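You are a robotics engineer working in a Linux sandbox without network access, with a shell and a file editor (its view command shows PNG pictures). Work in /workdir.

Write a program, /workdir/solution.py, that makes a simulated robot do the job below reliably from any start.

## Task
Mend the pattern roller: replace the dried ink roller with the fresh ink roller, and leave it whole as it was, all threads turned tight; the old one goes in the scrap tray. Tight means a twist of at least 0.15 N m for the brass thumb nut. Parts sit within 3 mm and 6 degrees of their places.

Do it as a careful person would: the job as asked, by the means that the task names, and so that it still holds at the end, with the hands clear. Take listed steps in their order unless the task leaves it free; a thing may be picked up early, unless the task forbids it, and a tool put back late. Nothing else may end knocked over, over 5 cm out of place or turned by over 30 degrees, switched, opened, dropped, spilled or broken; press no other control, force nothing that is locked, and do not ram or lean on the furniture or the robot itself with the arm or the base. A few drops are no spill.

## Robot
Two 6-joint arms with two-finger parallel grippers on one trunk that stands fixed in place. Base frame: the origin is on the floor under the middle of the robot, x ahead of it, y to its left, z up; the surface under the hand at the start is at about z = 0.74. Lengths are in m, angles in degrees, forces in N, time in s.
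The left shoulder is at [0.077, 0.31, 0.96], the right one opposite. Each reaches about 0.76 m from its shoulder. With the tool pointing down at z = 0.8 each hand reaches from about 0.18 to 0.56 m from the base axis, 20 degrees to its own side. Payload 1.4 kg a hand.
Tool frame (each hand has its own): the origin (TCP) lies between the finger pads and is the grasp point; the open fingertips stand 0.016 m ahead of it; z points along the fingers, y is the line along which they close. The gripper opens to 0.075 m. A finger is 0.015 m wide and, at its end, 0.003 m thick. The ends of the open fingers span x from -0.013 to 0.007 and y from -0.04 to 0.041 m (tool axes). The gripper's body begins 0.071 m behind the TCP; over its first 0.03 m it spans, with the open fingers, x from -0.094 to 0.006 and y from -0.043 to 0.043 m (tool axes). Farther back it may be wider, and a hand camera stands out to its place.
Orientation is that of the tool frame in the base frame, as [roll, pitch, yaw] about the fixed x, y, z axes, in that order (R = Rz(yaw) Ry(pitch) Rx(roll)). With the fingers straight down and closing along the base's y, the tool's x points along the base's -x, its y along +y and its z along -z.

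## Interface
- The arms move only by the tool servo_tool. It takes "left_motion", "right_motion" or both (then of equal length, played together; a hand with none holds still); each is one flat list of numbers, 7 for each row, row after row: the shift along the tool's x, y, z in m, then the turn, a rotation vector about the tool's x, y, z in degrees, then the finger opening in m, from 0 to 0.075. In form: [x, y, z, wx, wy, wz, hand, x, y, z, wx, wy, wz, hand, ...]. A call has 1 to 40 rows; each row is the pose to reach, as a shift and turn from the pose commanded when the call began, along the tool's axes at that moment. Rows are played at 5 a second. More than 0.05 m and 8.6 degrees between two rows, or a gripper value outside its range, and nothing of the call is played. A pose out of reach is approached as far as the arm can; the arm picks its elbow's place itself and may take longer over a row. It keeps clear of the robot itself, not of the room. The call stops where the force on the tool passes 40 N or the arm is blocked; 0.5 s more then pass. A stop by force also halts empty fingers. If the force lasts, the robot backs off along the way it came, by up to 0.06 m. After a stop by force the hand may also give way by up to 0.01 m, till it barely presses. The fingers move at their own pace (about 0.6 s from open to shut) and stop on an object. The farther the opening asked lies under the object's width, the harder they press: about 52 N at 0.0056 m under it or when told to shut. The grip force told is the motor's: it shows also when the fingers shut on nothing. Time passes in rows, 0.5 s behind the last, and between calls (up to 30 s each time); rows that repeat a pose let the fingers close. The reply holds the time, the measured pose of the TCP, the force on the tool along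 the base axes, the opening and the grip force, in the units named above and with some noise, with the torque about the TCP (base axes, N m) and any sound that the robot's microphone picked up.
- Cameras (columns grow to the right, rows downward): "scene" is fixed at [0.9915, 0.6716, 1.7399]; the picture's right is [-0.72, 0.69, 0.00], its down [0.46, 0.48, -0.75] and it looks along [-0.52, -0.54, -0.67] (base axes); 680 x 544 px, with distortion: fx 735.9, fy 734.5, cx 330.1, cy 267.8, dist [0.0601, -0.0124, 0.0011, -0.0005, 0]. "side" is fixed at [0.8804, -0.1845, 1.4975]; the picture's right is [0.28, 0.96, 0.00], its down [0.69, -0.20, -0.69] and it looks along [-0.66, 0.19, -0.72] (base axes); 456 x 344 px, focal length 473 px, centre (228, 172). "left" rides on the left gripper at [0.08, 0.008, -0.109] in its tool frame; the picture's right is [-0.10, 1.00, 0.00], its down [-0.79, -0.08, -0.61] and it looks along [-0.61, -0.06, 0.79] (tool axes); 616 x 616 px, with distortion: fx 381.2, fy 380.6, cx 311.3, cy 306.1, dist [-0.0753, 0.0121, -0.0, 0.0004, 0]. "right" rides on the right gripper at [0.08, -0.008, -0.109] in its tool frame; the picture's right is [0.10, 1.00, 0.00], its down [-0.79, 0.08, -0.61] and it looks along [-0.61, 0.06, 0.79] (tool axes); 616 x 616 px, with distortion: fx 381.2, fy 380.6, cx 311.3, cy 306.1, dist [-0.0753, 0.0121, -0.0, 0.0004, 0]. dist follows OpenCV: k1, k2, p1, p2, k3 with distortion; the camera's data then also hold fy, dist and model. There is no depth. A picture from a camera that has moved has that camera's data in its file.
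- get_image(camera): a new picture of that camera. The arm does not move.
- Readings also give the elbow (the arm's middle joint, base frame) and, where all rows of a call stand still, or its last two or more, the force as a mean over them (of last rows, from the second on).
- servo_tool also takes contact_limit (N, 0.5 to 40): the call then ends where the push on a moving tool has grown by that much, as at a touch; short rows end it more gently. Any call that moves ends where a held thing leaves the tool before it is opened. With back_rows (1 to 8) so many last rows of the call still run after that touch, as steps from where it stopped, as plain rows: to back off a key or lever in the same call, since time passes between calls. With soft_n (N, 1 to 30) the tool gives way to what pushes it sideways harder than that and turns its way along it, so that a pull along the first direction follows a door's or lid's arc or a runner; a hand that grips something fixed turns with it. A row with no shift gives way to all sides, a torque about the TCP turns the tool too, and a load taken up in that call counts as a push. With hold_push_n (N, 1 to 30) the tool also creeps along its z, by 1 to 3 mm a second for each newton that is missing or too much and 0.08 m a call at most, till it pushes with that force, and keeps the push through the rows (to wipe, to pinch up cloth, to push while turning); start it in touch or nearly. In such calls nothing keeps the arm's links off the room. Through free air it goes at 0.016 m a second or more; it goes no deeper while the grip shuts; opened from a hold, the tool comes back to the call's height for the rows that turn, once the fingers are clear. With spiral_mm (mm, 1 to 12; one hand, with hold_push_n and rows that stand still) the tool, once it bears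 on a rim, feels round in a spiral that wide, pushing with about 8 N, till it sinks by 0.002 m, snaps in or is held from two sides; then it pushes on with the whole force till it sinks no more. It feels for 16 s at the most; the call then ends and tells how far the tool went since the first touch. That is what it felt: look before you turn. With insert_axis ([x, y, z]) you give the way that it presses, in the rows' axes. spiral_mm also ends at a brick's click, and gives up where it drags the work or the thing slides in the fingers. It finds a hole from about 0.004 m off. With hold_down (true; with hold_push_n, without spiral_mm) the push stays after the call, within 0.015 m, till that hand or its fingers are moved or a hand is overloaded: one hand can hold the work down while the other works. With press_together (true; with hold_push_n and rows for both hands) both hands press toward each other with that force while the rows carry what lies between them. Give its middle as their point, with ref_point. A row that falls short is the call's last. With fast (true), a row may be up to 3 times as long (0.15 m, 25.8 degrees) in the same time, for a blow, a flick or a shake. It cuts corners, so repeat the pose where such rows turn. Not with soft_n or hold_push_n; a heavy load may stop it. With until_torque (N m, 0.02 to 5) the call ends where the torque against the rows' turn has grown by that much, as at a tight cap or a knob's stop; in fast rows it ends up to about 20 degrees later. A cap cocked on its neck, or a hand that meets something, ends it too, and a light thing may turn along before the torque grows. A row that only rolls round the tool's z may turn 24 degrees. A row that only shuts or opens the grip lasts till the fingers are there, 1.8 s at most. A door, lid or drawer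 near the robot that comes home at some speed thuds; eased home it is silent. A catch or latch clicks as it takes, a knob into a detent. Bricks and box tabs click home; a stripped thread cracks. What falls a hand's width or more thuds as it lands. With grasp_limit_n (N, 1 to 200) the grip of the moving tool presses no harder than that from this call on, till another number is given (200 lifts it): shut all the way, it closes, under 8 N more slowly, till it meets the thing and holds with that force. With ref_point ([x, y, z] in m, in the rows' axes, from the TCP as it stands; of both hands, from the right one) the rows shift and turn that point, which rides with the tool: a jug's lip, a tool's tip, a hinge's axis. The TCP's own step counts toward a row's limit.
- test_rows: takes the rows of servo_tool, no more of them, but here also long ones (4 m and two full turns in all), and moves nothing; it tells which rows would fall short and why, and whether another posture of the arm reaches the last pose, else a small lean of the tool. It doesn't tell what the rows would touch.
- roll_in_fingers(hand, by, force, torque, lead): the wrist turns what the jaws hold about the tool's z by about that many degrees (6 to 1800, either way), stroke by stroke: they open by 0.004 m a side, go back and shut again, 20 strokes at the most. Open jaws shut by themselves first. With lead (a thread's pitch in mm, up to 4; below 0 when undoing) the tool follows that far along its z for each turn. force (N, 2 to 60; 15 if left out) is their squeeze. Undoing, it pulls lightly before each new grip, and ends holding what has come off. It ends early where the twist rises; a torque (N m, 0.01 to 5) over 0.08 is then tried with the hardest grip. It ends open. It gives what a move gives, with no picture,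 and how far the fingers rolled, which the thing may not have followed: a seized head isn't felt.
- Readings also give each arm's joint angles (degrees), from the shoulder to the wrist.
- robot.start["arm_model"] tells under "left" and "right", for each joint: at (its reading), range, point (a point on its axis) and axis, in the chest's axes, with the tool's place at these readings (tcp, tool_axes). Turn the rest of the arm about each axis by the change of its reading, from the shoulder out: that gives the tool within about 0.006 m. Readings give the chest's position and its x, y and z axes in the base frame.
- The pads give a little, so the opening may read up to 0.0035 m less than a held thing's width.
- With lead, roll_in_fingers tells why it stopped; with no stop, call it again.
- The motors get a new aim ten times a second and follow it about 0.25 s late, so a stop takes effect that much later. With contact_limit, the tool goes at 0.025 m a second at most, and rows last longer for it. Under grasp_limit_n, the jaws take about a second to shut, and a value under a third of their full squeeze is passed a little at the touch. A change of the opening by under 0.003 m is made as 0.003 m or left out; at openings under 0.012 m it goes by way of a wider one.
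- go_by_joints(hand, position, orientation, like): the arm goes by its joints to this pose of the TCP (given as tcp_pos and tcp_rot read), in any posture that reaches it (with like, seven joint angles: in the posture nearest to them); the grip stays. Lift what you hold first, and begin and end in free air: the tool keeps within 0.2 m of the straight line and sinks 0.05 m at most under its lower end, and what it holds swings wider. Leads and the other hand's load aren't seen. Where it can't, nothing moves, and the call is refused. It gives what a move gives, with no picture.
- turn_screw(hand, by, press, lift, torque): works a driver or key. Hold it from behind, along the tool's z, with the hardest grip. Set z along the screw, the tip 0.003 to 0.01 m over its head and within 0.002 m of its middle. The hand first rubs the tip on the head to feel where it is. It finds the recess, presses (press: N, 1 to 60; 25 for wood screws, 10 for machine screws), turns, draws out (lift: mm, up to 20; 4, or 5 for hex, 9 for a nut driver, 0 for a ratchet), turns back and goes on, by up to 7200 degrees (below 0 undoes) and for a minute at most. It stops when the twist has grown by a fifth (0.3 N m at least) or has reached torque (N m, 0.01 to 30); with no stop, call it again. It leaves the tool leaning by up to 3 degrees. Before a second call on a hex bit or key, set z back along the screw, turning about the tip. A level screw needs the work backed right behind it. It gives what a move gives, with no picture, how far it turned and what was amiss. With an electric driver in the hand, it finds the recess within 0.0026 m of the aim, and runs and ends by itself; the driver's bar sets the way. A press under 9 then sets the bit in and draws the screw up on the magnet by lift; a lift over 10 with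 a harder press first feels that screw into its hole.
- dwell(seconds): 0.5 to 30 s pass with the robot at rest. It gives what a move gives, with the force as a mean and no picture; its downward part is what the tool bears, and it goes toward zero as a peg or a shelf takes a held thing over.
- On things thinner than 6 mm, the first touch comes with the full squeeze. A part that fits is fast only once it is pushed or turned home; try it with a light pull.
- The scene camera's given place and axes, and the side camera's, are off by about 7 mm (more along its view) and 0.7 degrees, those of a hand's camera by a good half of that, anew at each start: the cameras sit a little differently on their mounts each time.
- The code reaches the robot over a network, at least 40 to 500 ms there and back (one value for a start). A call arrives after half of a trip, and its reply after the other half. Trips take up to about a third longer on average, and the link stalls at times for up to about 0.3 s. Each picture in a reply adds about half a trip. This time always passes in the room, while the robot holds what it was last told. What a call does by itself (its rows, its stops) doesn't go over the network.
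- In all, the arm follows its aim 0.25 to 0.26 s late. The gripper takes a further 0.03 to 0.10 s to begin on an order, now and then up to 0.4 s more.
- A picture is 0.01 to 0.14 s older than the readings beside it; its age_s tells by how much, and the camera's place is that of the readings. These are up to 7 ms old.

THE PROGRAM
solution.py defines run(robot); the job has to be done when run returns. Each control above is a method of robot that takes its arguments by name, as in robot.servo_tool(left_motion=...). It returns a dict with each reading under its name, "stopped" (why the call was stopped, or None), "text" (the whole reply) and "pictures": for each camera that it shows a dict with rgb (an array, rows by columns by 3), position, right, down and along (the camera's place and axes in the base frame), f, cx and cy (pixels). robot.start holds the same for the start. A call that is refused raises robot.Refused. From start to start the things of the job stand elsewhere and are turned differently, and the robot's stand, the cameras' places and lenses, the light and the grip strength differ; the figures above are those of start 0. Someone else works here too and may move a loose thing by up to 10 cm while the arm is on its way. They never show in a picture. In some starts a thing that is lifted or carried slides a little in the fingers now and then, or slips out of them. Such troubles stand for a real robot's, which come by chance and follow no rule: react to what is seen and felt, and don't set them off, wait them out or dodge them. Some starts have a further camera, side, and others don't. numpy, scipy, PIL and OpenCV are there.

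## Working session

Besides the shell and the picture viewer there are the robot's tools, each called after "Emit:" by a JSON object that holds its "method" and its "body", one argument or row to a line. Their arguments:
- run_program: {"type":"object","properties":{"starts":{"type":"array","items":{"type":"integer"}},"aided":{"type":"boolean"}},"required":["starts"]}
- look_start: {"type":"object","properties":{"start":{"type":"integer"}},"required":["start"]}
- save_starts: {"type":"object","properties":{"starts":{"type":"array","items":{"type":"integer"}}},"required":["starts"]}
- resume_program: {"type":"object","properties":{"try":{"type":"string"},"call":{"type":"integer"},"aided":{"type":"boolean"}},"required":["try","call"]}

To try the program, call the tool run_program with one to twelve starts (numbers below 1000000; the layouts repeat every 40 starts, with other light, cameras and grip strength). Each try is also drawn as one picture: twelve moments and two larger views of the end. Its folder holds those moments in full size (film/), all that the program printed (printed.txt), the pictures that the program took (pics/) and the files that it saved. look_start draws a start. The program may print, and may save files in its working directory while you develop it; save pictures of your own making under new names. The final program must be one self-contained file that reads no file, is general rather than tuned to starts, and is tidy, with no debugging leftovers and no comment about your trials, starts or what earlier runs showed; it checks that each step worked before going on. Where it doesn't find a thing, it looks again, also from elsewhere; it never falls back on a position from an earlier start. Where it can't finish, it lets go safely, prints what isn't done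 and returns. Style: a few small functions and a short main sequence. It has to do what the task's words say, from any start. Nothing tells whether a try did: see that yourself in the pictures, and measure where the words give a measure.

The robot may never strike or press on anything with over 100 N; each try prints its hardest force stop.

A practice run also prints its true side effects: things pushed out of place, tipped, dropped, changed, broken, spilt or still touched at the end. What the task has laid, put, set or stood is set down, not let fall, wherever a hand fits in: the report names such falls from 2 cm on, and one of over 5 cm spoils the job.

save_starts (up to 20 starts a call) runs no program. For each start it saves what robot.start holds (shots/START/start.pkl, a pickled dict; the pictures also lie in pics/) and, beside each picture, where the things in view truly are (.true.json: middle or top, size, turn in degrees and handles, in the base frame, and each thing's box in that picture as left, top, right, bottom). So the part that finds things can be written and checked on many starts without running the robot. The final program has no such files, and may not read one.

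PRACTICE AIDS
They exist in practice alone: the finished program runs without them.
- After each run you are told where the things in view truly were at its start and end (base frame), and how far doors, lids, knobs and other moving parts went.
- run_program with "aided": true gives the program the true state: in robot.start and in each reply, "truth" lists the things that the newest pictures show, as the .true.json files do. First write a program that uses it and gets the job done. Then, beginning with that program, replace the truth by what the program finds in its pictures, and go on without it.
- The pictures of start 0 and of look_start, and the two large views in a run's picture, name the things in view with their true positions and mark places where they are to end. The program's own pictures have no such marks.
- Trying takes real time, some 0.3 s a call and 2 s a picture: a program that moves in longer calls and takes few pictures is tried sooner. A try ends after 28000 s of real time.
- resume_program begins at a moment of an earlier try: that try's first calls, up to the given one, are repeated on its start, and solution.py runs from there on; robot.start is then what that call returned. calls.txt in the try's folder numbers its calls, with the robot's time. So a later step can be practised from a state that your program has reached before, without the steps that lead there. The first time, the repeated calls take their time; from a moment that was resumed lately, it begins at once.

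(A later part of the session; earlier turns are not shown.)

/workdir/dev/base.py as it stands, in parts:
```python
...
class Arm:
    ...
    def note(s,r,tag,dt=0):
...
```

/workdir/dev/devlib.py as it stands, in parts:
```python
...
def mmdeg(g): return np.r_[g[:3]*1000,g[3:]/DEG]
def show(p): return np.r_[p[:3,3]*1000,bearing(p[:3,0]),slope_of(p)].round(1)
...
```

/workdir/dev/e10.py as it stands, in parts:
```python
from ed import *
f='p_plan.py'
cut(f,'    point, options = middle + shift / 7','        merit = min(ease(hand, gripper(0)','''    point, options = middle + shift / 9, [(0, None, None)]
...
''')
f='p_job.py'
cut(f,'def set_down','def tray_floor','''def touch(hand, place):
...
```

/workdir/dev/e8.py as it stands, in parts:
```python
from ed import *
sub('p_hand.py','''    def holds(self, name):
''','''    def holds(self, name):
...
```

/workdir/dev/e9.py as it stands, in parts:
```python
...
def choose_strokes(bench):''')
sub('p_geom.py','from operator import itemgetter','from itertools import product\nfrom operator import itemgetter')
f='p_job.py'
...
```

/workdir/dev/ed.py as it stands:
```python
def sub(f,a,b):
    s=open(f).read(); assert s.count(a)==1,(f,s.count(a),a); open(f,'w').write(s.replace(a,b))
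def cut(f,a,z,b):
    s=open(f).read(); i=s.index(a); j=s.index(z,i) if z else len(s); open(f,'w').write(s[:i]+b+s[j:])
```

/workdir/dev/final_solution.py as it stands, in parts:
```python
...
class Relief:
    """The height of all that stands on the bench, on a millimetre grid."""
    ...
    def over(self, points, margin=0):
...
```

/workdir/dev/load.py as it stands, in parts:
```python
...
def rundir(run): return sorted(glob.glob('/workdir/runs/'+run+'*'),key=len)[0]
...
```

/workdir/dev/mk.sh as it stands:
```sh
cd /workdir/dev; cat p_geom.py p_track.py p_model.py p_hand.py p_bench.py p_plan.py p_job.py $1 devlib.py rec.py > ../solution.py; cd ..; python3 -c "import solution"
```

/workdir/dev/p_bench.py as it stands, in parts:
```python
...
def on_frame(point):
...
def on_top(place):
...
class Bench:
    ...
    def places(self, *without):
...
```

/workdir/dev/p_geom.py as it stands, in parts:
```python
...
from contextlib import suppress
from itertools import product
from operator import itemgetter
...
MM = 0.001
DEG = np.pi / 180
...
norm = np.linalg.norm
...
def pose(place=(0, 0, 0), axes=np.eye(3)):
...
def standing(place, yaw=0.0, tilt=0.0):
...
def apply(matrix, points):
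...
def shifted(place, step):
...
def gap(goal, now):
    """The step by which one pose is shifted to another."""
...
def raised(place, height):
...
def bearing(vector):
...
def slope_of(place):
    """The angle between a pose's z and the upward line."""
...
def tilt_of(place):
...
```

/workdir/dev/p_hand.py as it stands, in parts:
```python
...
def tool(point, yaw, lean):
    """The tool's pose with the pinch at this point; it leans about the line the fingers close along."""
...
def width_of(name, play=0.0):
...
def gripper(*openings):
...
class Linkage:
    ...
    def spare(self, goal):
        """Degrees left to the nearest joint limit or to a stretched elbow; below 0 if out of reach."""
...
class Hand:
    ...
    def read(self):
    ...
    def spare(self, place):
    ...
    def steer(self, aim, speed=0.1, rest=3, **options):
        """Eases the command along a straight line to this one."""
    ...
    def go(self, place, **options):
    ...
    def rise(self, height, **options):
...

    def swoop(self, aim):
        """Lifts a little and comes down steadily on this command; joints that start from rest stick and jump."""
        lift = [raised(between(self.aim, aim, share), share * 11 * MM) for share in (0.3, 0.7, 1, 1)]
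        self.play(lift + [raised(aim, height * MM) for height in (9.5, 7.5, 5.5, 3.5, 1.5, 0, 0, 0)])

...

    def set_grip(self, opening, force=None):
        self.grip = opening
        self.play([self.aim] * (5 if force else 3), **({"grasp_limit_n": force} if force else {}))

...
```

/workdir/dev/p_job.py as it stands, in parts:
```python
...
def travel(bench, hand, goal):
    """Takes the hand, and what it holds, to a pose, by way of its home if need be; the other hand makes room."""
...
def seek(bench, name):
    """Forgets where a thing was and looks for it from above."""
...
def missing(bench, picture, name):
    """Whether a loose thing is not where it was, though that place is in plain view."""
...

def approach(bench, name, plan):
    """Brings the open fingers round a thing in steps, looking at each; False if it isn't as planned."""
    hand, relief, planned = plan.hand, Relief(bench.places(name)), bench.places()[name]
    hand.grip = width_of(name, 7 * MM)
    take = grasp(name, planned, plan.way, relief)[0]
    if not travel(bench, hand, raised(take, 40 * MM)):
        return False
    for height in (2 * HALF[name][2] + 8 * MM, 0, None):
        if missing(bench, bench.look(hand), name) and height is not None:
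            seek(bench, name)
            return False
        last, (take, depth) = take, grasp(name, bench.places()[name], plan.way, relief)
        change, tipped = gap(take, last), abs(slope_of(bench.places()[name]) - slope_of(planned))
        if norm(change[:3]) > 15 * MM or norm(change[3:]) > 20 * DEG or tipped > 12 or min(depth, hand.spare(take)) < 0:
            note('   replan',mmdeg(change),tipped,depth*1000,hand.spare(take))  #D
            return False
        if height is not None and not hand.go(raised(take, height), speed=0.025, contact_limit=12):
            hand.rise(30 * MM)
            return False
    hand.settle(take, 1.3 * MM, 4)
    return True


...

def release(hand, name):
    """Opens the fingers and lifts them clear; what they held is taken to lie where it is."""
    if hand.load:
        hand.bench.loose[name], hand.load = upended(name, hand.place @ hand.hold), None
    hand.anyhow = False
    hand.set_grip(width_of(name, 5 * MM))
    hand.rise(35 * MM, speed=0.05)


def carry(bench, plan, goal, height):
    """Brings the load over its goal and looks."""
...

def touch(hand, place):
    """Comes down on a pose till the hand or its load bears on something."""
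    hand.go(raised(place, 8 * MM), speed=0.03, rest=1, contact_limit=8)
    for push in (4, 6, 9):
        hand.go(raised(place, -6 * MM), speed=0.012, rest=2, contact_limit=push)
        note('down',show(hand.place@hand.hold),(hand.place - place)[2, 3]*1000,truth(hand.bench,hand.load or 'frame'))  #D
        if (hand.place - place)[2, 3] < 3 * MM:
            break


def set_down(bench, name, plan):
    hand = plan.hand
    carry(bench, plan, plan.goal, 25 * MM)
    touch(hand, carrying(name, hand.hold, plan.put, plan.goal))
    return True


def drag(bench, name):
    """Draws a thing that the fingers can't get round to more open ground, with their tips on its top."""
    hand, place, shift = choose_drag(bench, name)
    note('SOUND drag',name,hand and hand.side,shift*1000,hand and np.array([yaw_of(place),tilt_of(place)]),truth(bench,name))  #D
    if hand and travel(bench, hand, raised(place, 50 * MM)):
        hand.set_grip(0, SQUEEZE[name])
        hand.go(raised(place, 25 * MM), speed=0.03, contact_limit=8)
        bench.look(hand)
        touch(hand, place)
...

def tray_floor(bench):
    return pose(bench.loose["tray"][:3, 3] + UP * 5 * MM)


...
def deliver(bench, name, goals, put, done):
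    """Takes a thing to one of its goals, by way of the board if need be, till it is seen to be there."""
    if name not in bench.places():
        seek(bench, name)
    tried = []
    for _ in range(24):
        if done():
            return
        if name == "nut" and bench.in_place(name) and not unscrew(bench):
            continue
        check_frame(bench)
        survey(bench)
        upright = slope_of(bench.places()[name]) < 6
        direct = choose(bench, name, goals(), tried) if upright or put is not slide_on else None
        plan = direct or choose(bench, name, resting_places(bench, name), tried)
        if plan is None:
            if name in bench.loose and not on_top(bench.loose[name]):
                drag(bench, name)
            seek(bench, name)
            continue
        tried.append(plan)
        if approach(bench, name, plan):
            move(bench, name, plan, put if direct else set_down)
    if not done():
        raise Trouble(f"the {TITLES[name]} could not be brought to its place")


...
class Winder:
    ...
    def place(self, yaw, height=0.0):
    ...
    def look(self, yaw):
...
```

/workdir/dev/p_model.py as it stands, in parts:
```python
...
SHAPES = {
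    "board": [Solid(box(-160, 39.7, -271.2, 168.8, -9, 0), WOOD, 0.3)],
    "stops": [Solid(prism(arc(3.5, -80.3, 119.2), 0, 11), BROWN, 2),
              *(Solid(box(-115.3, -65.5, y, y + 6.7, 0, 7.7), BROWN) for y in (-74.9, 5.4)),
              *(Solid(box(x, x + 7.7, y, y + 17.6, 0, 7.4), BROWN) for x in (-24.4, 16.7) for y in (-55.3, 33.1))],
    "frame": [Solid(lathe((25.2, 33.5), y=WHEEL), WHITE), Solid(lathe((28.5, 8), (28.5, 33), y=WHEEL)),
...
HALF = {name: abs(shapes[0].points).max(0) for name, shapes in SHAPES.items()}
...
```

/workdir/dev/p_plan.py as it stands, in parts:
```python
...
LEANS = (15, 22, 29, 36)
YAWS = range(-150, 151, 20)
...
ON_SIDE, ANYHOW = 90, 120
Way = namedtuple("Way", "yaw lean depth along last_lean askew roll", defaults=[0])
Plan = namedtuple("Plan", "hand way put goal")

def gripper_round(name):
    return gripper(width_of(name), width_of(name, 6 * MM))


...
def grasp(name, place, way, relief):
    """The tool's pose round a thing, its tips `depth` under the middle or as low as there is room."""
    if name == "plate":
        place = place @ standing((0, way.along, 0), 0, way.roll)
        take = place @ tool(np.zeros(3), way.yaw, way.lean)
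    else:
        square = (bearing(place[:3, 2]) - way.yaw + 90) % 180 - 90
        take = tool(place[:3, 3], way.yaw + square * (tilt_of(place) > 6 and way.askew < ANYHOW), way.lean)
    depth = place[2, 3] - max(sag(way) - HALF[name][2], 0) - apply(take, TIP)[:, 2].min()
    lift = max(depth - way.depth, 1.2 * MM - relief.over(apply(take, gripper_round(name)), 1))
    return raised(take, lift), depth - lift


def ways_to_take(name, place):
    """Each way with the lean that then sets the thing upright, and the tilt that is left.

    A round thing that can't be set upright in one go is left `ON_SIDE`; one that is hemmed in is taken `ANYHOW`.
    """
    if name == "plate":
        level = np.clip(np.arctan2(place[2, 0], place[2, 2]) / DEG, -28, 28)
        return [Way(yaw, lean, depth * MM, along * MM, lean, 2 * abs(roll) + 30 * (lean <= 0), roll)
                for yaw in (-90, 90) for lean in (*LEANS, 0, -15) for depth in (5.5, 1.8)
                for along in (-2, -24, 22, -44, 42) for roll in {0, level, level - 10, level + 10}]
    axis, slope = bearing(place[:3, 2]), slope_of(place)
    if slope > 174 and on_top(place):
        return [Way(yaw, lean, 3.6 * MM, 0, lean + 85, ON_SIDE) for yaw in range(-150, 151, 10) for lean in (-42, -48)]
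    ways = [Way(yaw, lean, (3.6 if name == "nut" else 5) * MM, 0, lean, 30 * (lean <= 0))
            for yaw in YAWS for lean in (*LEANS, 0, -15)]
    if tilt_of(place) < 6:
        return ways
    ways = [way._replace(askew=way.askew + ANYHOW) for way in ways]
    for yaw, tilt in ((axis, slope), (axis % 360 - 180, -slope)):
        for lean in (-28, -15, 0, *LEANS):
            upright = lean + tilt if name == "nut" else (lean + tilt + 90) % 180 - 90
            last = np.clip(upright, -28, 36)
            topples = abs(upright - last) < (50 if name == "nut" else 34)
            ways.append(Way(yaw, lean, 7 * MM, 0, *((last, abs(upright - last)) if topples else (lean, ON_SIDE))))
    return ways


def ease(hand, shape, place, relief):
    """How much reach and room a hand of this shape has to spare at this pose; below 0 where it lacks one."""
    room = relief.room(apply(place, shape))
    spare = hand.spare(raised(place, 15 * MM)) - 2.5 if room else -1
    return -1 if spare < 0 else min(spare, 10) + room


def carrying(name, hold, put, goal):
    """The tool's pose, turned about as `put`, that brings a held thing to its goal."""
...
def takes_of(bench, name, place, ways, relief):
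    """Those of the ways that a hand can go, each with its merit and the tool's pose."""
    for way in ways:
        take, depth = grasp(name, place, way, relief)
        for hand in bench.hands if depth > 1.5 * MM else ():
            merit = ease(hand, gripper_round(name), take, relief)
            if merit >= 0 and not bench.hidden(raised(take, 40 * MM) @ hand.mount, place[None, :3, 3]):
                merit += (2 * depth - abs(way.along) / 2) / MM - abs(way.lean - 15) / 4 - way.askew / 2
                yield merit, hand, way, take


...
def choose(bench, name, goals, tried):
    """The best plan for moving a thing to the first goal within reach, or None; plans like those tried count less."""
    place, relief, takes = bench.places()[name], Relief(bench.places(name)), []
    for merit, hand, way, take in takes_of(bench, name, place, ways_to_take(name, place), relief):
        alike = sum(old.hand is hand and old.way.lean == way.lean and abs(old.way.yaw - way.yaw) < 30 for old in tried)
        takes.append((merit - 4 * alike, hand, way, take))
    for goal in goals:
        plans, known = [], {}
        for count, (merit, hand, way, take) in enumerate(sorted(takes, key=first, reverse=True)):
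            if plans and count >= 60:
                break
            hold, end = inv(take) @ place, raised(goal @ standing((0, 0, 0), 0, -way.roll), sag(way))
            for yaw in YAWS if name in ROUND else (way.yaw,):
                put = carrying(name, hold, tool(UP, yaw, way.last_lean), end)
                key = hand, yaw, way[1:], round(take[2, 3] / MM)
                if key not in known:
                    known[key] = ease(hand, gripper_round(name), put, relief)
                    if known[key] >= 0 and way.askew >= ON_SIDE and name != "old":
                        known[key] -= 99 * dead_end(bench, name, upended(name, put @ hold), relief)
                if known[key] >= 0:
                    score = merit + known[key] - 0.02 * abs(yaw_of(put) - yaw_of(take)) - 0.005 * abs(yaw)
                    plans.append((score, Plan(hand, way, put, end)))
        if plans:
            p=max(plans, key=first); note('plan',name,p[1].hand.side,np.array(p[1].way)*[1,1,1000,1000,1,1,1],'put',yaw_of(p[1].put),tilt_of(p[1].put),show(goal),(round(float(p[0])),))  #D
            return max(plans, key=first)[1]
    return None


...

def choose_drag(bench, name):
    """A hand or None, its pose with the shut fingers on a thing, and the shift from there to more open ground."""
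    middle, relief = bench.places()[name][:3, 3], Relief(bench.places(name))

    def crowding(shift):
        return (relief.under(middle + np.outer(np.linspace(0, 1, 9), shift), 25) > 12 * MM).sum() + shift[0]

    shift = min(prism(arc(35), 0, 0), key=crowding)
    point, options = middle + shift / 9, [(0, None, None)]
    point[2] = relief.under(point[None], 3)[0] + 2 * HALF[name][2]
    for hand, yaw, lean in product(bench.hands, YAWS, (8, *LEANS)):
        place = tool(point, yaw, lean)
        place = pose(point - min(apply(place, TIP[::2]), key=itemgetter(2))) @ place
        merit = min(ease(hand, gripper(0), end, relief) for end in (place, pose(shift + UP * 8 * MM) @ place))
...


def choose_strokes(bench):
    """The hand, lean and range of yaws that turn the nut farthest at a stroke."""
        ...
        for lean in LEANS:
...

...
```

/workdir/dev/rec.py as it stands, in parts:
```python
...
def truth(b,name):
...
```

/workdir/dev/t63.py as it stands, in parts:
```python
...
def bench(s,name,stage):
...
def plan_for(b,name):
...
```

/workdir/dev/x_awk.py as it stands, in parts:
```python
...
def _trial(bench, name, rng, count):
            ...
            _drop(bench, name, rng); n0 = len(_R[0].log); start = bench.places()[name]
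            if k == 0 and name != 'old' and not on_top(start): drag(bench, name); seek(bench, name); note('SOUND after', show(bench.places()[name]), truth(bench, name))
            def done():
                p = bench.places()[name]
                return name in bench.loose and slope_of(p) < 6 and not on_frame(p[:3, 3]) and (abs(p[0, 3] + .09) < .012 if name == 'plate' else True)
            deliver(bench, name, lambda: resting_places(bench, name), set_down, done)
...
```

```bash
cd /workdir/dev; python3 sum.py 032_start10 | awk '$1>=265 && $1<=690' | sed 's/stopped in row//; s/the commanded.*//' | cut -c1-170; python3 - <<'E'
from load import *
L=pickle.load(open(rundir('032_start10')+'/log.pkl','rb')); last=None
for i,c in enumerate(L):
    if not isinstance(c[2],dict): continue
    T={t['name']:t for t in c[2].get('truth') or []}
    t=T.get('stamp wheel')
    if t is not None:
        v=np.array(t['centre'])*1000
        if last is None or norm(v-last)>1.2: print(i,v,T.get('roller frame',{}).get('centre')); last=v
E
```

```text
  269 plate l[-90. 15. 5.5 -2. 15. 0. 0. ] slid(0.3 -1.0 0.4)@284 SOUND drop plate [-40.7 10.4 52.2@284 spot:plate SOUND landed plate [-43.2 9.6 7.6@289 
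  290 plate r[ 90. 15. 5.5 -24. 15. 0.51 -0.26] 
  299 plate r[ 90. 22. 5.5 -24. 22. 0. 0. ] 
  308 plate r[ 90. 29. 5.5 -24. 29. 0. 0. ] 
  317 plate r[ 90. 15. 5.5 -24. 15. 0. 0. ] 
  326 plate r[ 90. 22. 5.5 -24. 22. 0. 0. ] 
  335 plate r[ 90. 29. 5.5 -24. 29. 0. 0. ] 
  344 plate r[ 90. 15. 5.5 -24. 15. 0. 0. ] 
  353 plate r[ 90. 22. 5.5 -24. 22. 0. 0. ] 
  362 plate r[ 90. 29. 5.5 -24. 29. 0. 0. ] 
  371 plate r[ 90. 15. 5.5 -24. 15. 0. 0. ] 
  380 plate r[ 90. 22. 5.5 -24. 22. 0. 0. ] 
  389 plate r[ 90. 29. 5.5 -24. 29. 0. 0. ] 
  398 plate r[ 90. 15. 5.5 -24. 15. 0. 0. ] 
  407 plate r[ 90. 22. 5.5 -24. 22. 0. 0. ] 
  416 plate r[ 90. 0. 5.5 -24. 0. 30. 0. ] 
  425 plate r[ 90. 29. 5.5 -24. 29. 0. 0. ] 
  434 plate r[ 90. 15. 5.5 -24. 15. 0. 0. ] 
  443 plate r[ 90. 22. 5.5 -24. 22. 0. 0. ] 
  452 plate r[ 90. -15. 5.5 -24. -15. 30. 0. ] 
  459 plate r[ 90. 29. 5.5 -24. 29. 0. 0. ] 
  468 plate r[ 90. 36. 5.5 -24. 36. 0. 0. ] 
  477 plate r[ 90. 0. 5.5 -24. 0. 34.35 2.18] 
  486 plate r[ 90. 15. 5.5 -24. 15. 0. 0. ] 
  505 plate r[90. 15. 5.5 -2. 15. 0. 0. ] slid(0.8 -1.8 0.9)@519 SOUND drop plate [-35.4 1.9 50.2@519 spot:plate SOUND landed plate [-38.8 5.5 7.7@524 SOUND drag plate le
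  541 plate l[-90. 15. 5.5 -24. 15. 0. 0. ] 
  548 plate l[-90. 0. 5.5 -24. 0. 30. 0. ] SHORT@564[' 7 (left hand): the held thing left the tool; 
  571 plate r[90. 15. 5.5 -2. 15. 0. 0. ] BLIND@575 
  582 old l[-90. 22. 5. 0. 22. 0. 0.] BLIND@587 BLIND@589 BLIND@592 BLIND@593 lift4/2.1 BLIND@599 BLIND@603 spot:old BLIND@607 spot:old 
  611 old l[-15.79 15. 7. 0. 33.78 0. 0. ] BLIND@614 BLIND@617 spot:old BLIND@620 spot:old 
  624 old r[ 90. 15. 5. 0. 15. 120. 0.] BLIND@628 BLIND@632 BLIND@638 BLIND@639 BLIND@641 BLIND@643 lift4/0.0 slid(-1.2 2.9 -1.6)@648 
  653 old l[-30. 22. 5. 0. 22. 0. 0.] BLIND@657 BLIND@659 BLIND@661 BLIND@665 BLIND@669 SOUND drop old [-19.2 -25.6 63.8@669 BLIND@672 BLIND@675 BLIND@681 spot:old SOUND 
  685 old r[ 2.89 36. 7. 0. -28. 26. 0. ] BLIND@689 BLIND@691 BLIND@693 BLIND@697 high high high spot:old
0 [420.  45. 770.] [0.42, -0.047, 0.775]
93 [419.  46. 770.] [0.421, -0.047, 0.775]
104 [420.  45. 770.] [0.42, -0.047, 0.775]
122 [419.  46. 770.] [0.421, -0.047, 0.775]
360 [421.  46. 770.] [0.421, -0.046, 0.775]
563 [426.  45. 776.] [0.425, -0.047, 0.779]
591 [424.  46. 774.] [0.425, -0.046, 0.779]
644 [421.  46. 775.] [0.426, -0.046, 0.779]
702 [422.  46. 774.] [0.426, -0.046, 0.778]
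705 [423.  45. 775.] [0.425, -0.047, 0.778]
706 [423.  46. 774.] [0.425, -0.047, 0.778]
```

```bash
cd /workdir/runs; awk '$1>=290 && $1<=299' 032_start10/notes.txt | grep -v "track fresh\|track tray" | sed 's/  */ /g' | cut -c1-190; echo ...; awk '$1>=548 && $1<=571' 032_start10/notes.txt | grep -v "track fresh\|track tray\| fit " | sed 's/  */ /g' | cut -c1-190; echo; awk '$1>=340 && $1<=350' 032_start3/notes.txt | grep -v "track fresh\|track tray\| fit " | sed 's/  */ /g' | cut -c1-190
```

```text
290 611s fit 3 0.82 589
290 611s plan plate right [ 90. 15. 5.5 -24. 15. 0.51 -0.26] put 90.00 15.00 [-90. -30. 10.7 0. 0. ] (23,)
294 625s fit 3 0.77 644
294 625s look right [ 3.66 2.94 2.28 0.31 -1.9 4.45] pinch [-31.36 -8.32 60.45] frame [0.26 0.77 0.4 ]
294 625s track plate 0.95 [-43.1 9.4 7.3 6. 10. ] T(-43,8,7 -84/11)
296 629s fit 1.40 0.73 622
296 629s look right [ 1.78 4.85 3.51 0.16 -2.19 4.71] pinch [-34.65 -9.61 36.42] frame [0.33 1. 0.36]
296 629s track plate 0.97 [-43.2 9.3 7.4 5.9 10.5] T(-43,8,7 -84/11)
297 631s short ["stopped in row 4 (right hand): the force on the tool changed by as much as was asked; the commanded pose now lies on the row's line, as far along as t"] [-1.3 -1.3 2.1] [-0.
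299 633s fit 3 0.74 527
299 633s plan plate right [ 90. 22. 5.5 -24. 22. 0. 0. ] put 90.00 22.00 [-90. -30. 10.7 0. 0. ] (20,)
...
548 1029s plan plate left [-90. 0. 5.5 -24. 0. 30. 0. ] put -90.00 0.00 [-90. -30. 10.7 0. 0. ] (1,)
552 1036s look left [ -1.04 -10.94 -2.48 -0.69 -3.07 -2.32] pinch [-42.93 -23.3 45.54] frame [ 0.76 0.72 -0.24]
552 1036s track plate 1.00 [-43.4 3.9 3. 1.1 0. ] T(-43,2,3 -89/0)
554 1039s look left [ -1.07 -10.66 -2.39 -0.7 -3.06 -2.34] pinch [-42.75 -21.52 21.21] frame [ 0.86 0.74 -0.21]
554 1039s track plate 1.00 [-43.4 3.8 3. 1.1 0. ] T(-43,2,3 -89/0)
556 1042s look left [ -2.83 -11.83 -2.22 -0.72 -2.98 -2.65] pinch [-46.39 -21.91 9.69] frame [ 0.87 0.81 -0.17]
556 1042s track plate 0.99 [-43.4 3.8 3. 1.1 0. ] T(-43,2,3 -89/0)
561 1050s gripped plate [-3.7 2.4 1.1] [-0.05 0. -0.04] 31.20 28.20
562 1050s look left [ -3.29 -11.93 -2.42 -0.65 -2.94 -2.65] pinch [-41.32 -20.89 6.28] frame [ 0.87 0.83 -0.15]
562 1050s track plate 0.98 [-41.8 4.3 3. 1.1 0. ] T(-41,2,3 -89/0)
562 1050s hold plate [-0.45 25.16 -3.28]
564 1055s short ['stopped in row 7 (left hand): the held thing left the tool; the commanded pose is now the measured one'] [-1.8 2.8 0.9] [-0.03 0.02 -0.04] 6.80 0.10
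564 1055s SLIP plate T(-85,-35,11 -90/0)
567 1059s look left [ -2.07 -12.8 -3.35 -0.9 -2.73 -2.38] pinch [-87.48 -56.38 92.56] frame [ 0.86 0.31 -0.84]
567 1059s track plate 0 [-88.9 -36.2 56. -0.3 3.6] T(-85,-35,11 -90/0)
570 1070s look right [ 0.47 -0.53 -0.21 0.91 -1.65 4.63] pinch [-59.73 -34.68 138.29] frame [ 1.15 0.02 -1.11]
570 1070s spot plate 0.88 [-85.5 -33.3 8.6 0.3 6.6] T(-85,-35,11 -90/0)
571 1070s plan plate right [90. 15. 5.5 -2. 15. 0. 0. ] put 90.00 15.00 [-90. -30. 10.7 0. 0. ] (44,)

343 723s look right [-18.76 21.04 2.9 2.36 -2.87 2.06] pinch [-34.62 -7.73 59.22] frame [ 0.98 0.53 -0.24]
343 723s track plate 0.92 [-42.2 15.8 9.2 2.6 5.9] T(-42,14,9 -87/6)
344 726s short ["stopped in row 8 (right hand): the force on the tool changed by as much as was asked; the commanded pose now lies on the row's line, as far along as t"] [ 0. -0.6 4.3] [-0.0
346 728s plan plate right [ 90. 29. 5.5 -24. 29. 0. 0. ] put 90.00 29.00 [-90. -30. 10.7 0. 0. ] (18,)
350 734s look right [-17.22 20.16 1.41 2.53 -2.55 1.87] pinch [-31.9 -7.35 55.68] frame [ 1.06 0.51 -0.2 ]
350 734s track plate 0.95 [-42.1 15.9 9.2 2.7 5.9] T(-42,14,9 -87/6)
```

```bash
cd /workdir/dev; cat > e11.py <<'E'
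from ed import *
f='p_plan.py'
cut(f,'def choose_drag','def choose_strokes','')
sub(f,'''Way = namedtuple("Way", "yaw lean depth along last_lean askew roll", defaults=[0])''',
'''WIDE, NARROW = 6 * MM, 2.5 * MM
Way = namedtuple("Way", "yaw lean depth along last_lean askew roll play", defaults=[0, WIDE])''')
sub(f,'''def gripper_round(name):
    return gripper(width_of(name), width_of(name, 6 * MM))
''','''@lru_cache
def gripper_round(name, play=WIDE):
    return gripper(width_of(name), width_of(name, play))
''')
sub('p_geom.py','from itertools import product','from functools import lru_cache\nfrom itertools import islice, product')
sub(f,'''        take = tool(place[:3, 3], way.yaw + square * (tilt_of(place) > 6 and way.askew < ANYHOW), way.lean)
''','''        yaw = way.yaw + square * (tilt_of(place) > 6 and way.askew < ANYHOW)
        take = tool(apply(standing(place[:3, 3], yaw), [way.along, 0, 0]), yaw, way.lean)
''')
sub(f,'apply(take, gripper_round(name)), 1))','apply(take, gripper_round(name, way.play)), 1))')
sub(f,'merit = ease(hand, gripper_round(name), take, relief)','merit = ease(hand, gripper_round(name, way.play), take, relief)')
cut(f,'def ways_to_take','def ease(','''def cramped(ways, **changes):
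    return [way._replace(askew=way.askew + 25, play=NARROW, **changes) for way in ways]


def ways_to_take(name, place):
    """Each way with the lean that then sets the thing upright, and the tilt that is left or how awkward it is.

    A round thing that can't be set upright in one go is left `ON_SIDE`; one that is hemmed in is taken `ANYHOW`.
    """
    if name == "plate":
        level = np.clip(np.arctan2(place[2, 0], place[2, 2]) / DEG, -28, 28)
        ways = [Way(yaw, lean, depth * MM, along * MM, lean, 2 * abs(roll) + 30 * (lean <= 0), roll)
                for yaw, lean, depth in product((-90, 90), (*LEANS, 0, -15), (5.5, 1.8))
                for along, roll in product((-2, -24, 22, -44, 42), {0, level, level - 10, level + 10})]
        return ways + cramped(ways)
    axis, slope = bearing(place[:3, 2]), slope_of(place)
    if slope > 174 and on_top(place):
        return [Way(yaw, lean, 3.6 * MM, 0, lean + 85, ON_SIDE) for yaw in range(-150, 151, 10) for lean in (-42, -48)]
    ways = [Way(yaw, lean, (3.6 if name == "nut" else 5) * MM, 0, lean, 30 * (lean <= 0))
            for yaw, lean in product((*YAWS, 0), (*LEANS, 0, -15))]
    ways += cramped(ways, along=-4 * MM) + cramped(ways, along=2 * MM)
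    if tilt_of(place) < 6:
        return ways
    ways = [way._replace(askew=way.askew + ANYHOW) for way in ways]
    for yaw, tilt in ((axis, slope), (axis % 360 - 180, -slope)):
        for lean in (-28, -15, 0, *LEANS):
            upright = lean + tilt if name == "nut" else (lean + tilt + 90) % 180 - 90
            last = np.clip(upright, -28, 36)
            topples = abs(upright - last) < (50 if name == "nut" else 34)
            ways.append(Way(yaw, lean, 7 * MM, 0, *((last, abs(upright - last)) if topples else (lean, ON_SIDE))))
    return ways


''')
sub(f,'''    for way in ways:
        take, depth''','''    for way in sorted(ways, key=lambda way: way.askew):
        take, depth''')
sub(f,'''    for merit, hand, way, take in takes_of(bench, name, place, ways_to_take(name, place), relief):
        alike = sum(old.hand is hand and old.way.lean == way.lean and abs(old.way.yaw - way.yaw) < 30 for old in tried)
        takes.append((merit - 4 * alike, hand, way, take))
''','''    for merit, hand, way, take in islice(takes_of(bench, name, place, ways_to_take(name, place), relief), 200):
        alike = [old.way for old in tried if old.hand is hand and abs(old.way.yaw - way.yaw) < 30]
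        merit -= sum(2.5 * (old.lean == way.lean) + 1.5 * (old.along == way.along) for old in alike)
        takes.append((merit, hand, way, take))
''')
sub(f,'[1,1,1000,1000,1,1,1]','[1,1,1000,1000,1,1,1,1000]')
f='p_job.py'
cut(f,'def touch(','def tray_floor','''def set_down(bench, name, plan):
    """Lowers the load onto its goal till it touches."""
    hand = plan.hand
    carry(bench, plan, plan.goal, 25 * MM)
    put = carrying(name, hand.hold, plan.put, plan.goal)
    hand.go(raised(put, 8 * MM), speed=0.03, rest=1, contact_limit=8)
    for push in (4, 6, 9):
        hand.go(raised(put, -6 * MM), speed=0.012, rest=2, contact_limit=push)
        note('down',show(hand.place@hand.hold),(hand.place - put)[2, 3]*1000,truth(bench,name))  #D
        if (hand.place - put)[2, 3] < 3 * MM:
            break
    return True


''')
sub(f,'''            if name in bench.loose and not on_top(bench.loose[name]):
                drag(bench, name)
''','')
s=open(f).read(); print(s[s.index('def approach'):s.index('def release')])
s=open('p_hand.py').read(); print(s[s.index('    def swoop'):s.index('    def set_grip')])
E
python3 e11.py
```

```text
def approach(bench, name, plan):
    """Brings the open fingers round a thing in steps, looking at each; False if it isn't as planned."""
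    hand, relief, planned = plan.hand, Relief(bench.places(name)), bench.places()[name]
    hand.grip = width_of(name, 7 * MM)
    take = grasp(name, planned, plan.way, relief)[0]
    if not travel(bench, hand, raised(take, 40 * MM)):
        return False
    for height in (2 * HALF[name][2] + 8 * MM, 0, None):
        if missing(bench, bench.look(hand), name) and height is not None:
            seek(bench, name)
            return False
        last, (take, depth) = take, grasp(name, bench.places()[name], plan.way, relief)
        change, tipped = gap(take, last), abs(slope_of(bench.places()[name]) - slope_of(planned))
        if norm(change[:3]) > 15 * MM or norm(change[3:]) > 20 * DEG or tipped > 12 or min(depth, hand.spare(take)) < 0:
            note('   replan',mmdeg(change),tipped,depth*1000,hand.spare(take))  #D
            return False
        if height is not None and not hand.go(raised(take, height), speed=0.025, contact_limit=12):
            hand.rise(30 * MM)
            return False
    hand.settle(take, 1.3 * MM, 4)
    return True


def comes_free(bench, hand):
    """Lifts the load a little; False, and it is lowered again, if the frame comes up with it."""
    frame, start, point, heights = bench.frame, hand.aim, inv(bench.frame) @ hand.place @ hand.hold, []
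    for _ in range(6):
        bench.look(hand, LIFT)
        heights.append([(hand.place @ hand.hold)[2, 3], (bench.frame @ point)[2, 3]])
        rise, lift = np.subtract(heights[-1], heights[0])
        note('   lifted?',np.array([0,rise,lift])*1000,truth(bench,hand.load),truth(bench,'frame'))  #D
        if rise > 3.5 * MM:
            break
        hand.rise(4 * MM, speed=0.02, rest=2)
    bench.frame, free = frame, lift < max(rise / 2, 1.5 * MM)
    if not free:
        hand.steer(raised(start, -1 * MM), speed=0.01)
    return free


def pick(bench, name, plan):
    """Shuts the fingers on a thing and lifts it off its pins; False if that failed."""
    hand = plan.hand
    hand.anyhow = plan.way.askew >= ANYHOW
    hand.set_grip(0, SQUEEZE[name])
    note('gripped',name,*ft(hand))  #D
    if not hand.holds(name):
        return False
    bench.track(bench.look(hand), name)
    place = bench.places()[name]
    hand.load, hand.hold = name, inv(hand.place) @ place
    note('hold',name,mmdeg(gap(place,pose(apply(hand.place,PINCH))))[:3])  #D
    bench.mounted.pop(name, None)
    bench.loose.pop(name, None)
    if on_frame(place[:3, 3]):
        if not comes_free(bench, hand):
            return False
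        hand.rise(ENTRY[name] + 6 * MM - (hand.place @ hand.hold)[2, 3], speed=0.025, rest=0)
    return True



    def swoop(self, aim):
        """Lifts a little and comes down steadily on this command; joints that start from rest stick and jump."""
        lift = [raised(between(self.aim, aim, share), share * 11 * MM) for share in (0.3, 0.7, 1, 1)]
        self.play(lift + [raised(aim, height * MM) for height in (9.5, 7.5, 5.5, 3.5, 1.5, 0, 0, 0)])

    def settle(self, place, within, tries):
        """Corrects the command till the hand has come to rest near this place."""
        for _ in range(tries):
            miss = gap(place, self.place)
            if norm(miss[:3]) < within and norm(miss[3:]) < 20 * within:
                return
            self.steer(shifted(self.aim, 0.5 * miss))
```

```bash
cd /workdir/dev; cat > e12.py <<'E'
from ed import *
sub('p_hand.py','''    def settle(self''','''    def line_up(self, place):
        """Comes down on a place in free air till the hand rests right there."""
        for gain in (1, 0.6, 0.5, 0.4):
            miss = gap(place, self.place)
            note('   lineup',mmdeg(miss))  #D
            if norm(miss[:2]) < 1.3 * MM:
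                return
            self.swoop(shifted(self.aim, gain * miss))

    def sink(self, place):
        """Goes straight down to the height of a place; False if something is in the way."""
        return self.rise((place - self.place)[2, 3], speed=0.025, contact_limit=12)

    def settle(self''')
f='p_job.py'
cut(f,'def approach','def comes_free','''def approach(bench, name, plan):
    """Brings the open fingers round a thing in steps, looking at each; False if it isn't as planned."""
    hand, relief, planned = plan.hand, Relief(bench.places(name)), bench.places()[name]
    hand.grip = width_of(name, plan.way.play + MM)
    take, heights = grasp(name, planned, plan.way, relief)[0], (40 * MM, 2 * HALF[name][2] + 8 * MM, 0)
    if not travel(bench, hand, raised(take, heights[0])):
        return False
    for height, below in zip(heights, (*heights[1:], 0)):
        if missing(bench, bench.look(hand), name) and height:
            seek(bench, name)
            return False
        last, (take, depth) = take, grasp(name, bench.places()[name], plan.way, relief)
        change, tipped = gap(take, last), abs(slope_of(bench.places()[name]) - slope_of(planned))
        if norm(change[:3]) > 15 * MM or norm(change[3:]) > 20 * DEG or tipped > 12 or min(depth, hand.spare(take)) < 0:
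            note('   replan',mmdeg(change),tipped,depth*1000,hand.spare(take))  #D
            return False
        if height:
            hand.line_up(raised(take, height))
            if not hand.sink(raised(take, below)):
                hand.rise(30 * MM)
                return False
    note('   arrived',mmdeg(gap(take,hand.place)))  #D
    hand.settle(take, 1.3 * MM, 4)
    return True


''')
sub(f,'''    bench.mounted.pop(name, None)
    bench.loose.pop(name, None)
    if on_frame(place[:3, 3]):
''','''    bench.mounted.pop(name, None)
    bench.loose.pop(name, None)
    overhung = abs(place[0, 3]) > 15 * MM and Relief(bench.places()).over(apply(place, SHAPES[name][0].cloud), 2) < -15 * MM
    if overhung:
        note('SOUND overhung',name)  #D
        hand.steer(pose(np.array([8 * np.sign(place[0, 3]), 0, 1]) * MM) @ hand.aim, speed=0.02, contact_limit=8)
    if overhung or on_frame(place[:3, 3]):
''')
sub('x_awk.py',"""            if k == 0 and name != 'old' and not on_top(start): drag(bench, name); seek(bench, name); note('SOUND after', show(bench.places()[name]), truth(bench, name))
""","")
sub('x_awk.py',"(abs(p[0, 3] + .09) < .012 if name == 'plate' else True)","(p[0, 3] < -.075 if name == 'plate' else p[0, 3] < -.039 and abs(p[2, 3] - HALF[name][2]) < .002)")
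E
python3 e12.py; sed -i 's/    overhung = abs(place\[0, 3\]) > 15 \* MM and Relief(bench.places()).over(apply(place, SHAPES\[name\]\[0\].cloud), 2) < -15 \* MM/    cloud = apply(place, SHAPES[name][0].cloud)\n    overhung = abs(place[0, 3]) > 15 * MM and Relief(bench.places()).over(cloud, 2) < -15 * MM/' p_job.py; cat > t66.py <<'E'
from t63 import *
for s,name,x,y,z,yaw,sl in ((14,'nut',-29,-6,5,0,0),(10,'nut',-23,-85,5,0,0),(0,'nut',24,-75,5,0,0),(0,'nut',29,5,5,0,0),(21,'nut',-24,-75,5,0,0),(3,'plate',-42,-3,7,3,-14),(0,'plate',-39,12,7,9,-5),(10,'plate',-45,6,15,-7,-54),(21,'plate',-42,-3,7,3,-14),(0,'plate',-42,-19,3,2,0),(10,'plate',-38,4,8,7,-16),(10,'old',28,-12,17,0,20),(14,'nut',-85,-160,5,0,0),(3,'plate',-90,-30,10.7,0,0),(3,'nut',-50,-109,5,0,0)):
    b=bench(s,name,0); b.loose[name]=standing(np.array([x,y,z])*MM,yaw,sl)
    t=time.time(); p=plan_for(b,name)
    print(s,name,x,y,p and (p.hand.side,np.array(p.way)*[1,1,1000,1000,1,1,1,1000]),round(time.time()-t,1))
E
python3 t66.py
```

```text
14 nut -29 -6 ('left', array([ 0. , 36. ,  3.6,  0. , 36. ,  0. ,  0. ,  6. ])) 0.6
10 nut -23 -85 ('left', array([ 0. , 36. ,  3.6, -4. , 36. , 25. ,  0. ,  2.5])) 0.3
0 nut 24 -75 None 0.3
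0 nut 29 5 None 0.3
21 nut -24 -75 ('left', array([ 0. , 29. ,  3.6, -4. , 29. , 25. ,  0. ,  2.5])) 0.3
3 plate -42 -3 ('right', array([90. , 15. ,  5.5, -2. , 15. ,  8. ,  4. ,  6. ])) 0.6
0 plate -39 12 None 0.2
10 plate -45 6 ('right', array([ 90. ,  22. ,   5.5,  -2. ,  22. , 101. ,  38. ,   2.5])) 0.4
21 plate -42 -3 ('right', array([90. , 15. ,  5.5, -2. , 15. ,  8. ,  4. ,  6. ])) 0.6
0 plate -42 -19 ('left', array([-90. ,  15. ,   5.5,  -2. ,  15. ,  25. ,   0. ,   2.5])) 0.2
10 plate -38 4 ('right', array([ 90. ,  15. ,   5.5, -24. ,  15. ,  25. ,   0. ,   2.5])) 0.2
10 old 28 -12 ('left', array([ 0., 15.,  7.,  0., 35.,  0.,  0.,  6.])) 2.3
14 nut -85 -160 ('left', array([-90. ,  22. ,   3.6,   0. ,  22. ,   0. ,   0. ,   6. ])) 1.4
3 plate -90 -30 ('left', array([-90. ,  15. ,   5.5,  -2. ,  15. ,   0. ,   0. ,   6. ])) 1.2
3 nut -50 -109 ('left', array([-10. ,  15. ,   3.6,   0. ,  15. ,   0. ,   0. ,   6. ])) 1.1
```

```bash
cd /workdir/dev; sed -i 's/overhung = abs(place\[0, 3\]) > 15 \* MM and/overhung = place[2, 3] < 18 * MM and/' p_job.py; sh mk.sh x_awk.py; cat > aw.sh <<'E'
cd /workdir/runs; for d in $1_*; do echo "== $d"; python3 - $d <<'P'
import sys,re
out=[]
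for l in open(sys.argv[1]+'/notes.txt'):
    w=l.split()
    if len(w)<3: continue
    if 'SOUND landed' in l: out.append('\n '+w[0]+' '+w[4]+' '+w[-2]+' '+w[-1])
    elif w[2]=='plan': v=l[l.index('[')+1:l.index(']')].split(); out.append('%s%s/%d/%d/%d/%d%s'%(w[3][0].upper(),w[4][0],float(v[0]),float(v[1]),float(v[3]),float(v[6]),'n'*(float(v[7])<3)))
    elif w[2] in('replan','SLIP','BLIND'): out.append(w[2])
    elif 'overhung' in l: out.append('OH')
    elif w[2]=='arrived': v=[float(x) for x in l[l.index('[')+1:l.index(']')].split()]; out.append('a%.1f'%(v[0]**2+v[1]**2)**.5)
    elif w[2]=='gripped': out.append('g%.0f'%float(w[-2]))
print(' '.join(out))
P
done
E
```

```text
(no output)
```

Emit:
{"method": "run_program", "body": {
  "starts": [3,0,14,10],
  "aided": true
}}

```text
start 3: the program ran to its end; ended at 1383 s after 652 calls; force stops 0; side effects: none; picture: runs/033_start3/film.png
truly, at the start (base frame, m): stamp wheel middle [0.37, 0.095, 0.77], turned -90.0 degrees; fresh ink roller middle [0.253, 0.196, 0.762], turned 151.0 degrees; side plate middle [0.37, 0.049, 0.788], turned -90.0 degrees; brass thumb nut middle [0.37, 0.007, 0.796], turned -90.0 degrees; dried ink roller middle [0.37, 0.051, 0.77], turned -90.0 degrees; roller scrap top [0.295, -0.165, 0.753], turned -90.0 degrees; pattern roller board middle [0.31, 0.0, 0.75], turned -90.0 degrees; roller frame middle [0.37, 0.003, 0.775], turned -90.0 degrees; scrap tray middle [0.295, -0.165, 0.761], turned -90.0 degrees; ink pad middle [0.52, 0.28, 0.748], turned -90.0 degrees; word stamp middle [0.47, -0.23, 0.777], turned -90.0 degrees; craft mat middle [0.52, 0.02, 0.741], turned -90.0 degrees; card offcut middle [0.55, -0.165, 0.741], turned -168.0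 degrees; ink pad middle [0.52, 0.42, 0.748], turned -90.0 degrees; word stamp middle [0.47, -0.33, 0.777], turned -90.0 degrees
truly, at the end (base frame, m): stamp wheel middle [0.371, 0.095, 0.77], turned -91.0 degrees; fresh ink roller middle [0.253, 0.196, 0.762], turned 151.0 degrees; side plate middle [0.282, 0.022, 0.76], turned -90.0 degrees; brass thumb nut middle [0.325, -0.053, 0.754], turned 152.0 degrees; dried ink roller middle [0.289, -0.074, 0.762], turned 116.0 degrees; roller scrap top [0.295, -0.165, 0.753], turned -90.0 degrees; chipboard tag middle [0.445, -0.47, 0.8], turned -90.0 degrees; chipboard tag middle [0.467, -0.47, 0.8], turned -90.0 degrees; chipboard tag middle [0.489, -0.47, 0.8], turned -90.0 degrees; tag rack middle [0.48, -0.47, 0.759], turned -90.0 degrees; chipboard tag middle [0.515, -0.47, 0.8], turned -90.0 degrees; word stamp middle [0.47, -0.33, 0.777], turned -90.0 degrees; ink pad middle [0.52, 0.42, 0.748], turned -90.0 degrees; scrap tray middle [0.295, -0.165, 0.761], turned -90.0 degrees; ink pad middle [0.52, 0.28, 0.748], turned -90.0 degrees; word stamp middle [0.47, -0.23, 0.777], turned -90.0 degrees
truly, parts that move: tag punch lever turns from 0 (shut) to 26 (open) degrees: -0 at the start, -0 to -0 on the way, -0 at the end
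nut [-45.2   5.8  12.3 126.5 122.6] fetched in 109 calls
nut [-45.5 -42.3  12.  117.4 127.8] fetched in 97 calls
plate [-46.   -9.4   3.   -0.4   0. ] fetched in 27 calls
plate [-41.2  15.2   6.1   6.    9.8] fetched in 29 calls
plate [-40.4   0.3   5.7   3.9   7.9] fetched in 25 calls
old [ 72.  -15.    5.5 -44.4  90. ] fetched in 24 calls

start 0: the program ran to its end; ended at 724 s after 355 calls; force stops 0; side effects: none; picture: runs/033_start0/film.png
truly, at the start (base frame, m): stamp wheel middle [0.47, 0.045, 0.77], turned -90.0 degrees; fresh ink roller middle [0.47, 0.123, 0.762], turned -54.0 degrees; side plate middle [0.47, -0.001, 0.788], turned -90.0 degrees; brass thumb nut middle [0.47, -0.043, 0.796], turned -90.0 degrees; dried ink roller middle [0.47, 0.001, 0.77], turned -90.0 degrees; roller scrap top [0.395, -0.215, 0.753], turned -90.0 degrees; scrap tray middle [0.395, -0.215, 0.761], turned -90.0 degrees; pattern roller board middle [0.41, -0.05, 0.75], turned -90.0 degrees; roller frame middle [0.47, -0.047, 0.775], turned -90.0 degrees; glitter jar middle [0.42, 0.66, 0.768], turned -80.0 degrees; glue bottle middle [0.5, 0.65, 0.8], turned -110.0 degrees; word stamp middle [0.57, -0.28, 0.777], turned -90.0 degrees; note card middle [0.567, 0.52, 0.741], turned -90.0 degrees; word stamp middle [0.57, -0.38, 0.777], turned -90.0 degrees; ink pad middle [0.62, 0.37, 0.748], turned -90.0 degrees; craft mat middle [0.62, -0.03, 0.741], turned -90.0 degrees
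truly, at the end (base frame, m): stamp wheel middle [0.473, -0.054, 0.77], turned -93.0 degrees; fresh ink roller middle [0.492, 0.022, 0.762], turned -58.0 degrees; side plate middle [0.471, -0.1, 0.788], turned -92.0 degrees; brass thumb nut middle [0.423, -0.204, 0.754], turned -87.0 degrees; dried ink roller middle [0.47, -0.097, 0.77], turned -93.0 degrees; roller scrap top [0.396, -0.311, 0.753], turned -92.0 degrees; scrap tray middle [0.396, -0.311, 0.761], turned -92.0 degrees; pattern roller board middle [0.408, -0.146, 0.75], turned -93.0 degrees; chipboard tag middle [0.544, -0.52, 0.8], turned -90.0 degrees; note card middle [0.567, 0.52, 0.741], turned -90.0 degrees; roller frame middle [0.468, -0.146, 0.775], turned -93.0 degrees; word stamp middle [0.57, -0.38, 0.777], turned -90.0 degrees; chipboard tag middle [0.566, -0.52, 0.8], turned -90.0 degrees; word stamp middle [0.57, -0.28, 0.777], turned -90.0 degrees; ink pad middle [0.62, 0.37, 0.748], turned -90.0 degrees; chipboard tag middle [0.588, -0.52, 0.8], turned -90.0 degrees
truly, parts that move: tag punch lever turns from 0 (shut) to 26 (open) degrees: -0 at the start, -0 to -0 on the way, -0 at the end; eyelet press handle turns from 0 (shut) to 60 (open) degrees: -0 at the start, -0 to -0 on the way, -0 at the end
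The thumb nut slipped out of the fingers.
nut FAILED the roller frame does not lie in its cleats [ -30.8 -206.8    5.7  122.8  101.8]
STOP the roller frame does not lie in its cleats

start 14: the program ran to its end; ended at 1218 s after 652 calls; force stops 0; side effects: none; picture: runs/033_start14/film.png
truly, at the start (base frame, m): stamp wheel middle [0.47, 0.145, 0.77], turned -90.0 degrees; fresh ink roller middle [0.419, 0.243, 0.762], turned 178.0 degrees; side plate middle [0.47, 0.099, 0.788], turned -90.0 degrees; brass thumb nut middle [0.47, 0.057, 0.796], turned -90.0 degrees; dried ink roller middle [0.47, 0.101, 0.77], turned -90.0 degrees; roller scrap top [0.395, -0.115, 0.753], turned -90.0 degrees; scrap tray middle [0.395, -0.115, 0.761], turned -90.0 degrees; pattern roller board middle [0.41, 0.05, 0.75], turned -90.0 degrees; roller frame middle [0.47, 0.053, 0.775], turned -90.0 degrees; ink pad middle [0.62, 0.33, 0.748], turned -90.0 degrees; word stamp middle [0.57, -0.18, 0.777], turned -90.0 degrees; craft mat middle [0.62, 0.07, 0.741], turned -90.0 degrees; word stamp middle [0.57, -0.28, 0.777], turned -90.0 degrees; ink pad middle [0.62, 0.47, 0.748], turned -90.0 degrees
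truly, at the end (base frame, m): stamp wheel middle [0.47, 0.151, 0.77], turned -89.0 degrees; fresh ink roller middle [0.418, 0.248, 0.762], turned 178.0 degrees; side plate middle [0.383, 0.073, 0.76], turned -90.0 degrees; brass thumb nut middle [0.421, -0.002, 0.754], turned 34.0 degrees; dried ink roller middle [0.383, -0.027, 0.762], turned -56.0 degrees; roller scrap top [0.396, -0.11, 0.753], turned -90.0 degrees; chipboard tag middle [0.544, -0.42, 0.8], turned -90.0 degrees; chipboard tag middle [0.566, -0.42, 0.8], turned -90.0 degrees; scrap tray middle [0.396, -0.11, 0.761], turned -90.0 degrees; chipboard tag middle [0.588, -0.42, 0.8], turned -90.0 degrees; tag rack middle [0.58, -0.42, 0.759], turned -90.0 degrees; word stamp middle [0.57, -0.28, 0.777], turned -90.0 degrees; ink pad middle [0.62, 0.47, 0.748], turned -90.0 degrees; ink pad middle [0.62, 0.33, 0.748], turned -90.0 degrees; word stamp middle [0.57, -0.18, 0.777], turned -90.0 degrees; pattern roller board middle [0.41, 0.056, 0.75], turned -90.0 degrees
truly, parts that move: tag punch lever turns from 0 (shut) to 26 (open) degrees: -0 at the start, -0 to -0 on the way, -0 at the end
nut [ -29.4   -7.    12.5 -140.6  117.9] fetched in 40 calls
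The thumb nut slipped out of the fingers.
nut [ 34.9 -49.5  11.9  -0.8  90. ] fetched in 147 calls
plate [-34.6 -18.3   8.1   9.   10.7] fetched in 32 calls
plate [-30.5   1.   30.8  -4.1  17.2] fetched in 36 calls
plate [-34.5   3.   12.9   6.2  35.9] fetched in 35 calls
old [-38.2 -65.4  14.5  16.1  90. ] fetched in 26 calls

start 10: the program ran to its end; ended at 1342 s after 656 calls; force stops 0; side effects: none; picture: runs/033_start10/film.png
truly, at the start (base frame, m): stamp wheel middle [0.42, 0.045, 0.77], turned -90.0 degrees; fresh ink roller middle [0.294, 0.124, 0.762], turned 66.0 degrees; side plate middle [0.42, -0.001, 0.788], turned -90.0 degrees; brass thumb nut middle [0.42, -0.043, 0.796], turned -90.0 degrees; dried ink roller middle [0.42, 0.001, 0.77], turned -90.0 degrees; roller scrap top [0.345, -0.215, 0.753], turned -90.0 degrees; scrap tray middle [0.345, -0.215, 0.761], turned -90.0 degrees; word stamp middle [0.52, -0.28, 0.777], turned -90.0 degrees; roller frame middle [0.42, -0.047, 0.775], turned -90.0 degrees; pattern roller board middle [0.36, -0.05, 0.75], turned -90.0 degrees; word stamp middle [0.52, -0.38, 0.777], turned -90.0 degrees; card offcut middle [0.6, -0.215, 0.741], turned -168.0 degrees; ink pad middle [0.57, 0.23, 0.748], turned -90.0 degrees; craft mat middle [0.57, -0.03, 0.741], turned -90.0 degrees; marker middle [0.625, -0.33, 0.747], turned -96.0 degrees; chipboard tag middle [0.516, -0.52, 0.8], turned -90.0 degrees
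truly, at the end (base frame, m): stamp wheel middle [0.42, 0.045, 0.77], turned -90.0 degrees; fresh ink roller middle [0.294, 0.124, 0.762], turned 66.0 degrees; side plate middle [0.329, -0.032, 0.76], turned -90.0 degrees; brass thumb nut middle [0.369, -0.105, 0.754], turned 67.0 degrees; dried ink roller middle [0.363, -0.046, 0.767], turned -95.0 degrees; roller scrap top [0.345, -0.215, 0.753], turned -90.0 degrees; scrap tray middle [0.345, -0.215, 0.761], turned -90.0 degrees; word stamp middle [0.52, -0.38, 0.777], turned -90.0 degrees; word stamp middle [0.52, -0.28, 0.777], turned -90.0 degrees; note card middle [0.517, 0.52, 0.741], turned -90.0 degrees; tag rack middle [0.53, -0.52, 0.759], turned -90.0 degrees; ink pad middle [0.57, 0.37, 0.748], turned -90.0 degrees; ink pad middle [0.57, 0.23, 0.748], turned -90.0 degrees; pattern roller board middle [0.36, -0.05, 0.75], turned -90.0 degrees; note card middle [0.605, 0.52, 0.741], turned -90.0 degrees; marker middle [0.625, -0.33, 0.747], turned -96.0 degrees
truly, parts that move: tag punch lever turns from 0 (shut) to 26 (open) degrees: -0 at the start, -0 to -0 on the way, -0 at the end; eyelet press handle turns from 0 (shut) to 60 (open) degrees: -0 at the start, -0 to -0 on the way, -0 at the end; eyelet press ram slides from 0 (shut) to 48 (open) mm: -0 at the start, -0 to -0 on the way, -0 at the end
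nut [ -45.3  -81.8   -6.8 -175.7   12.3] fetched in 128 calls
The thumb nut slipped out of the fingers.
nut [-40.  -41.9  11.6 107.   59.2] fetched in 104 calls
plate [-45.8   7.8   3.   -0.9   0. ] fetched in 27 calls
plate [-42.5 -18.7   7.1   6.   10.9] fetched in 29 calls
The side plate slipped out of the fingers.
plate [-46.    2.    3.    3.3   0. ] fetched in 20 calls
old FAILED the dried roller is nowhere to be seen [0. 0. 0. 0. 0.]
```

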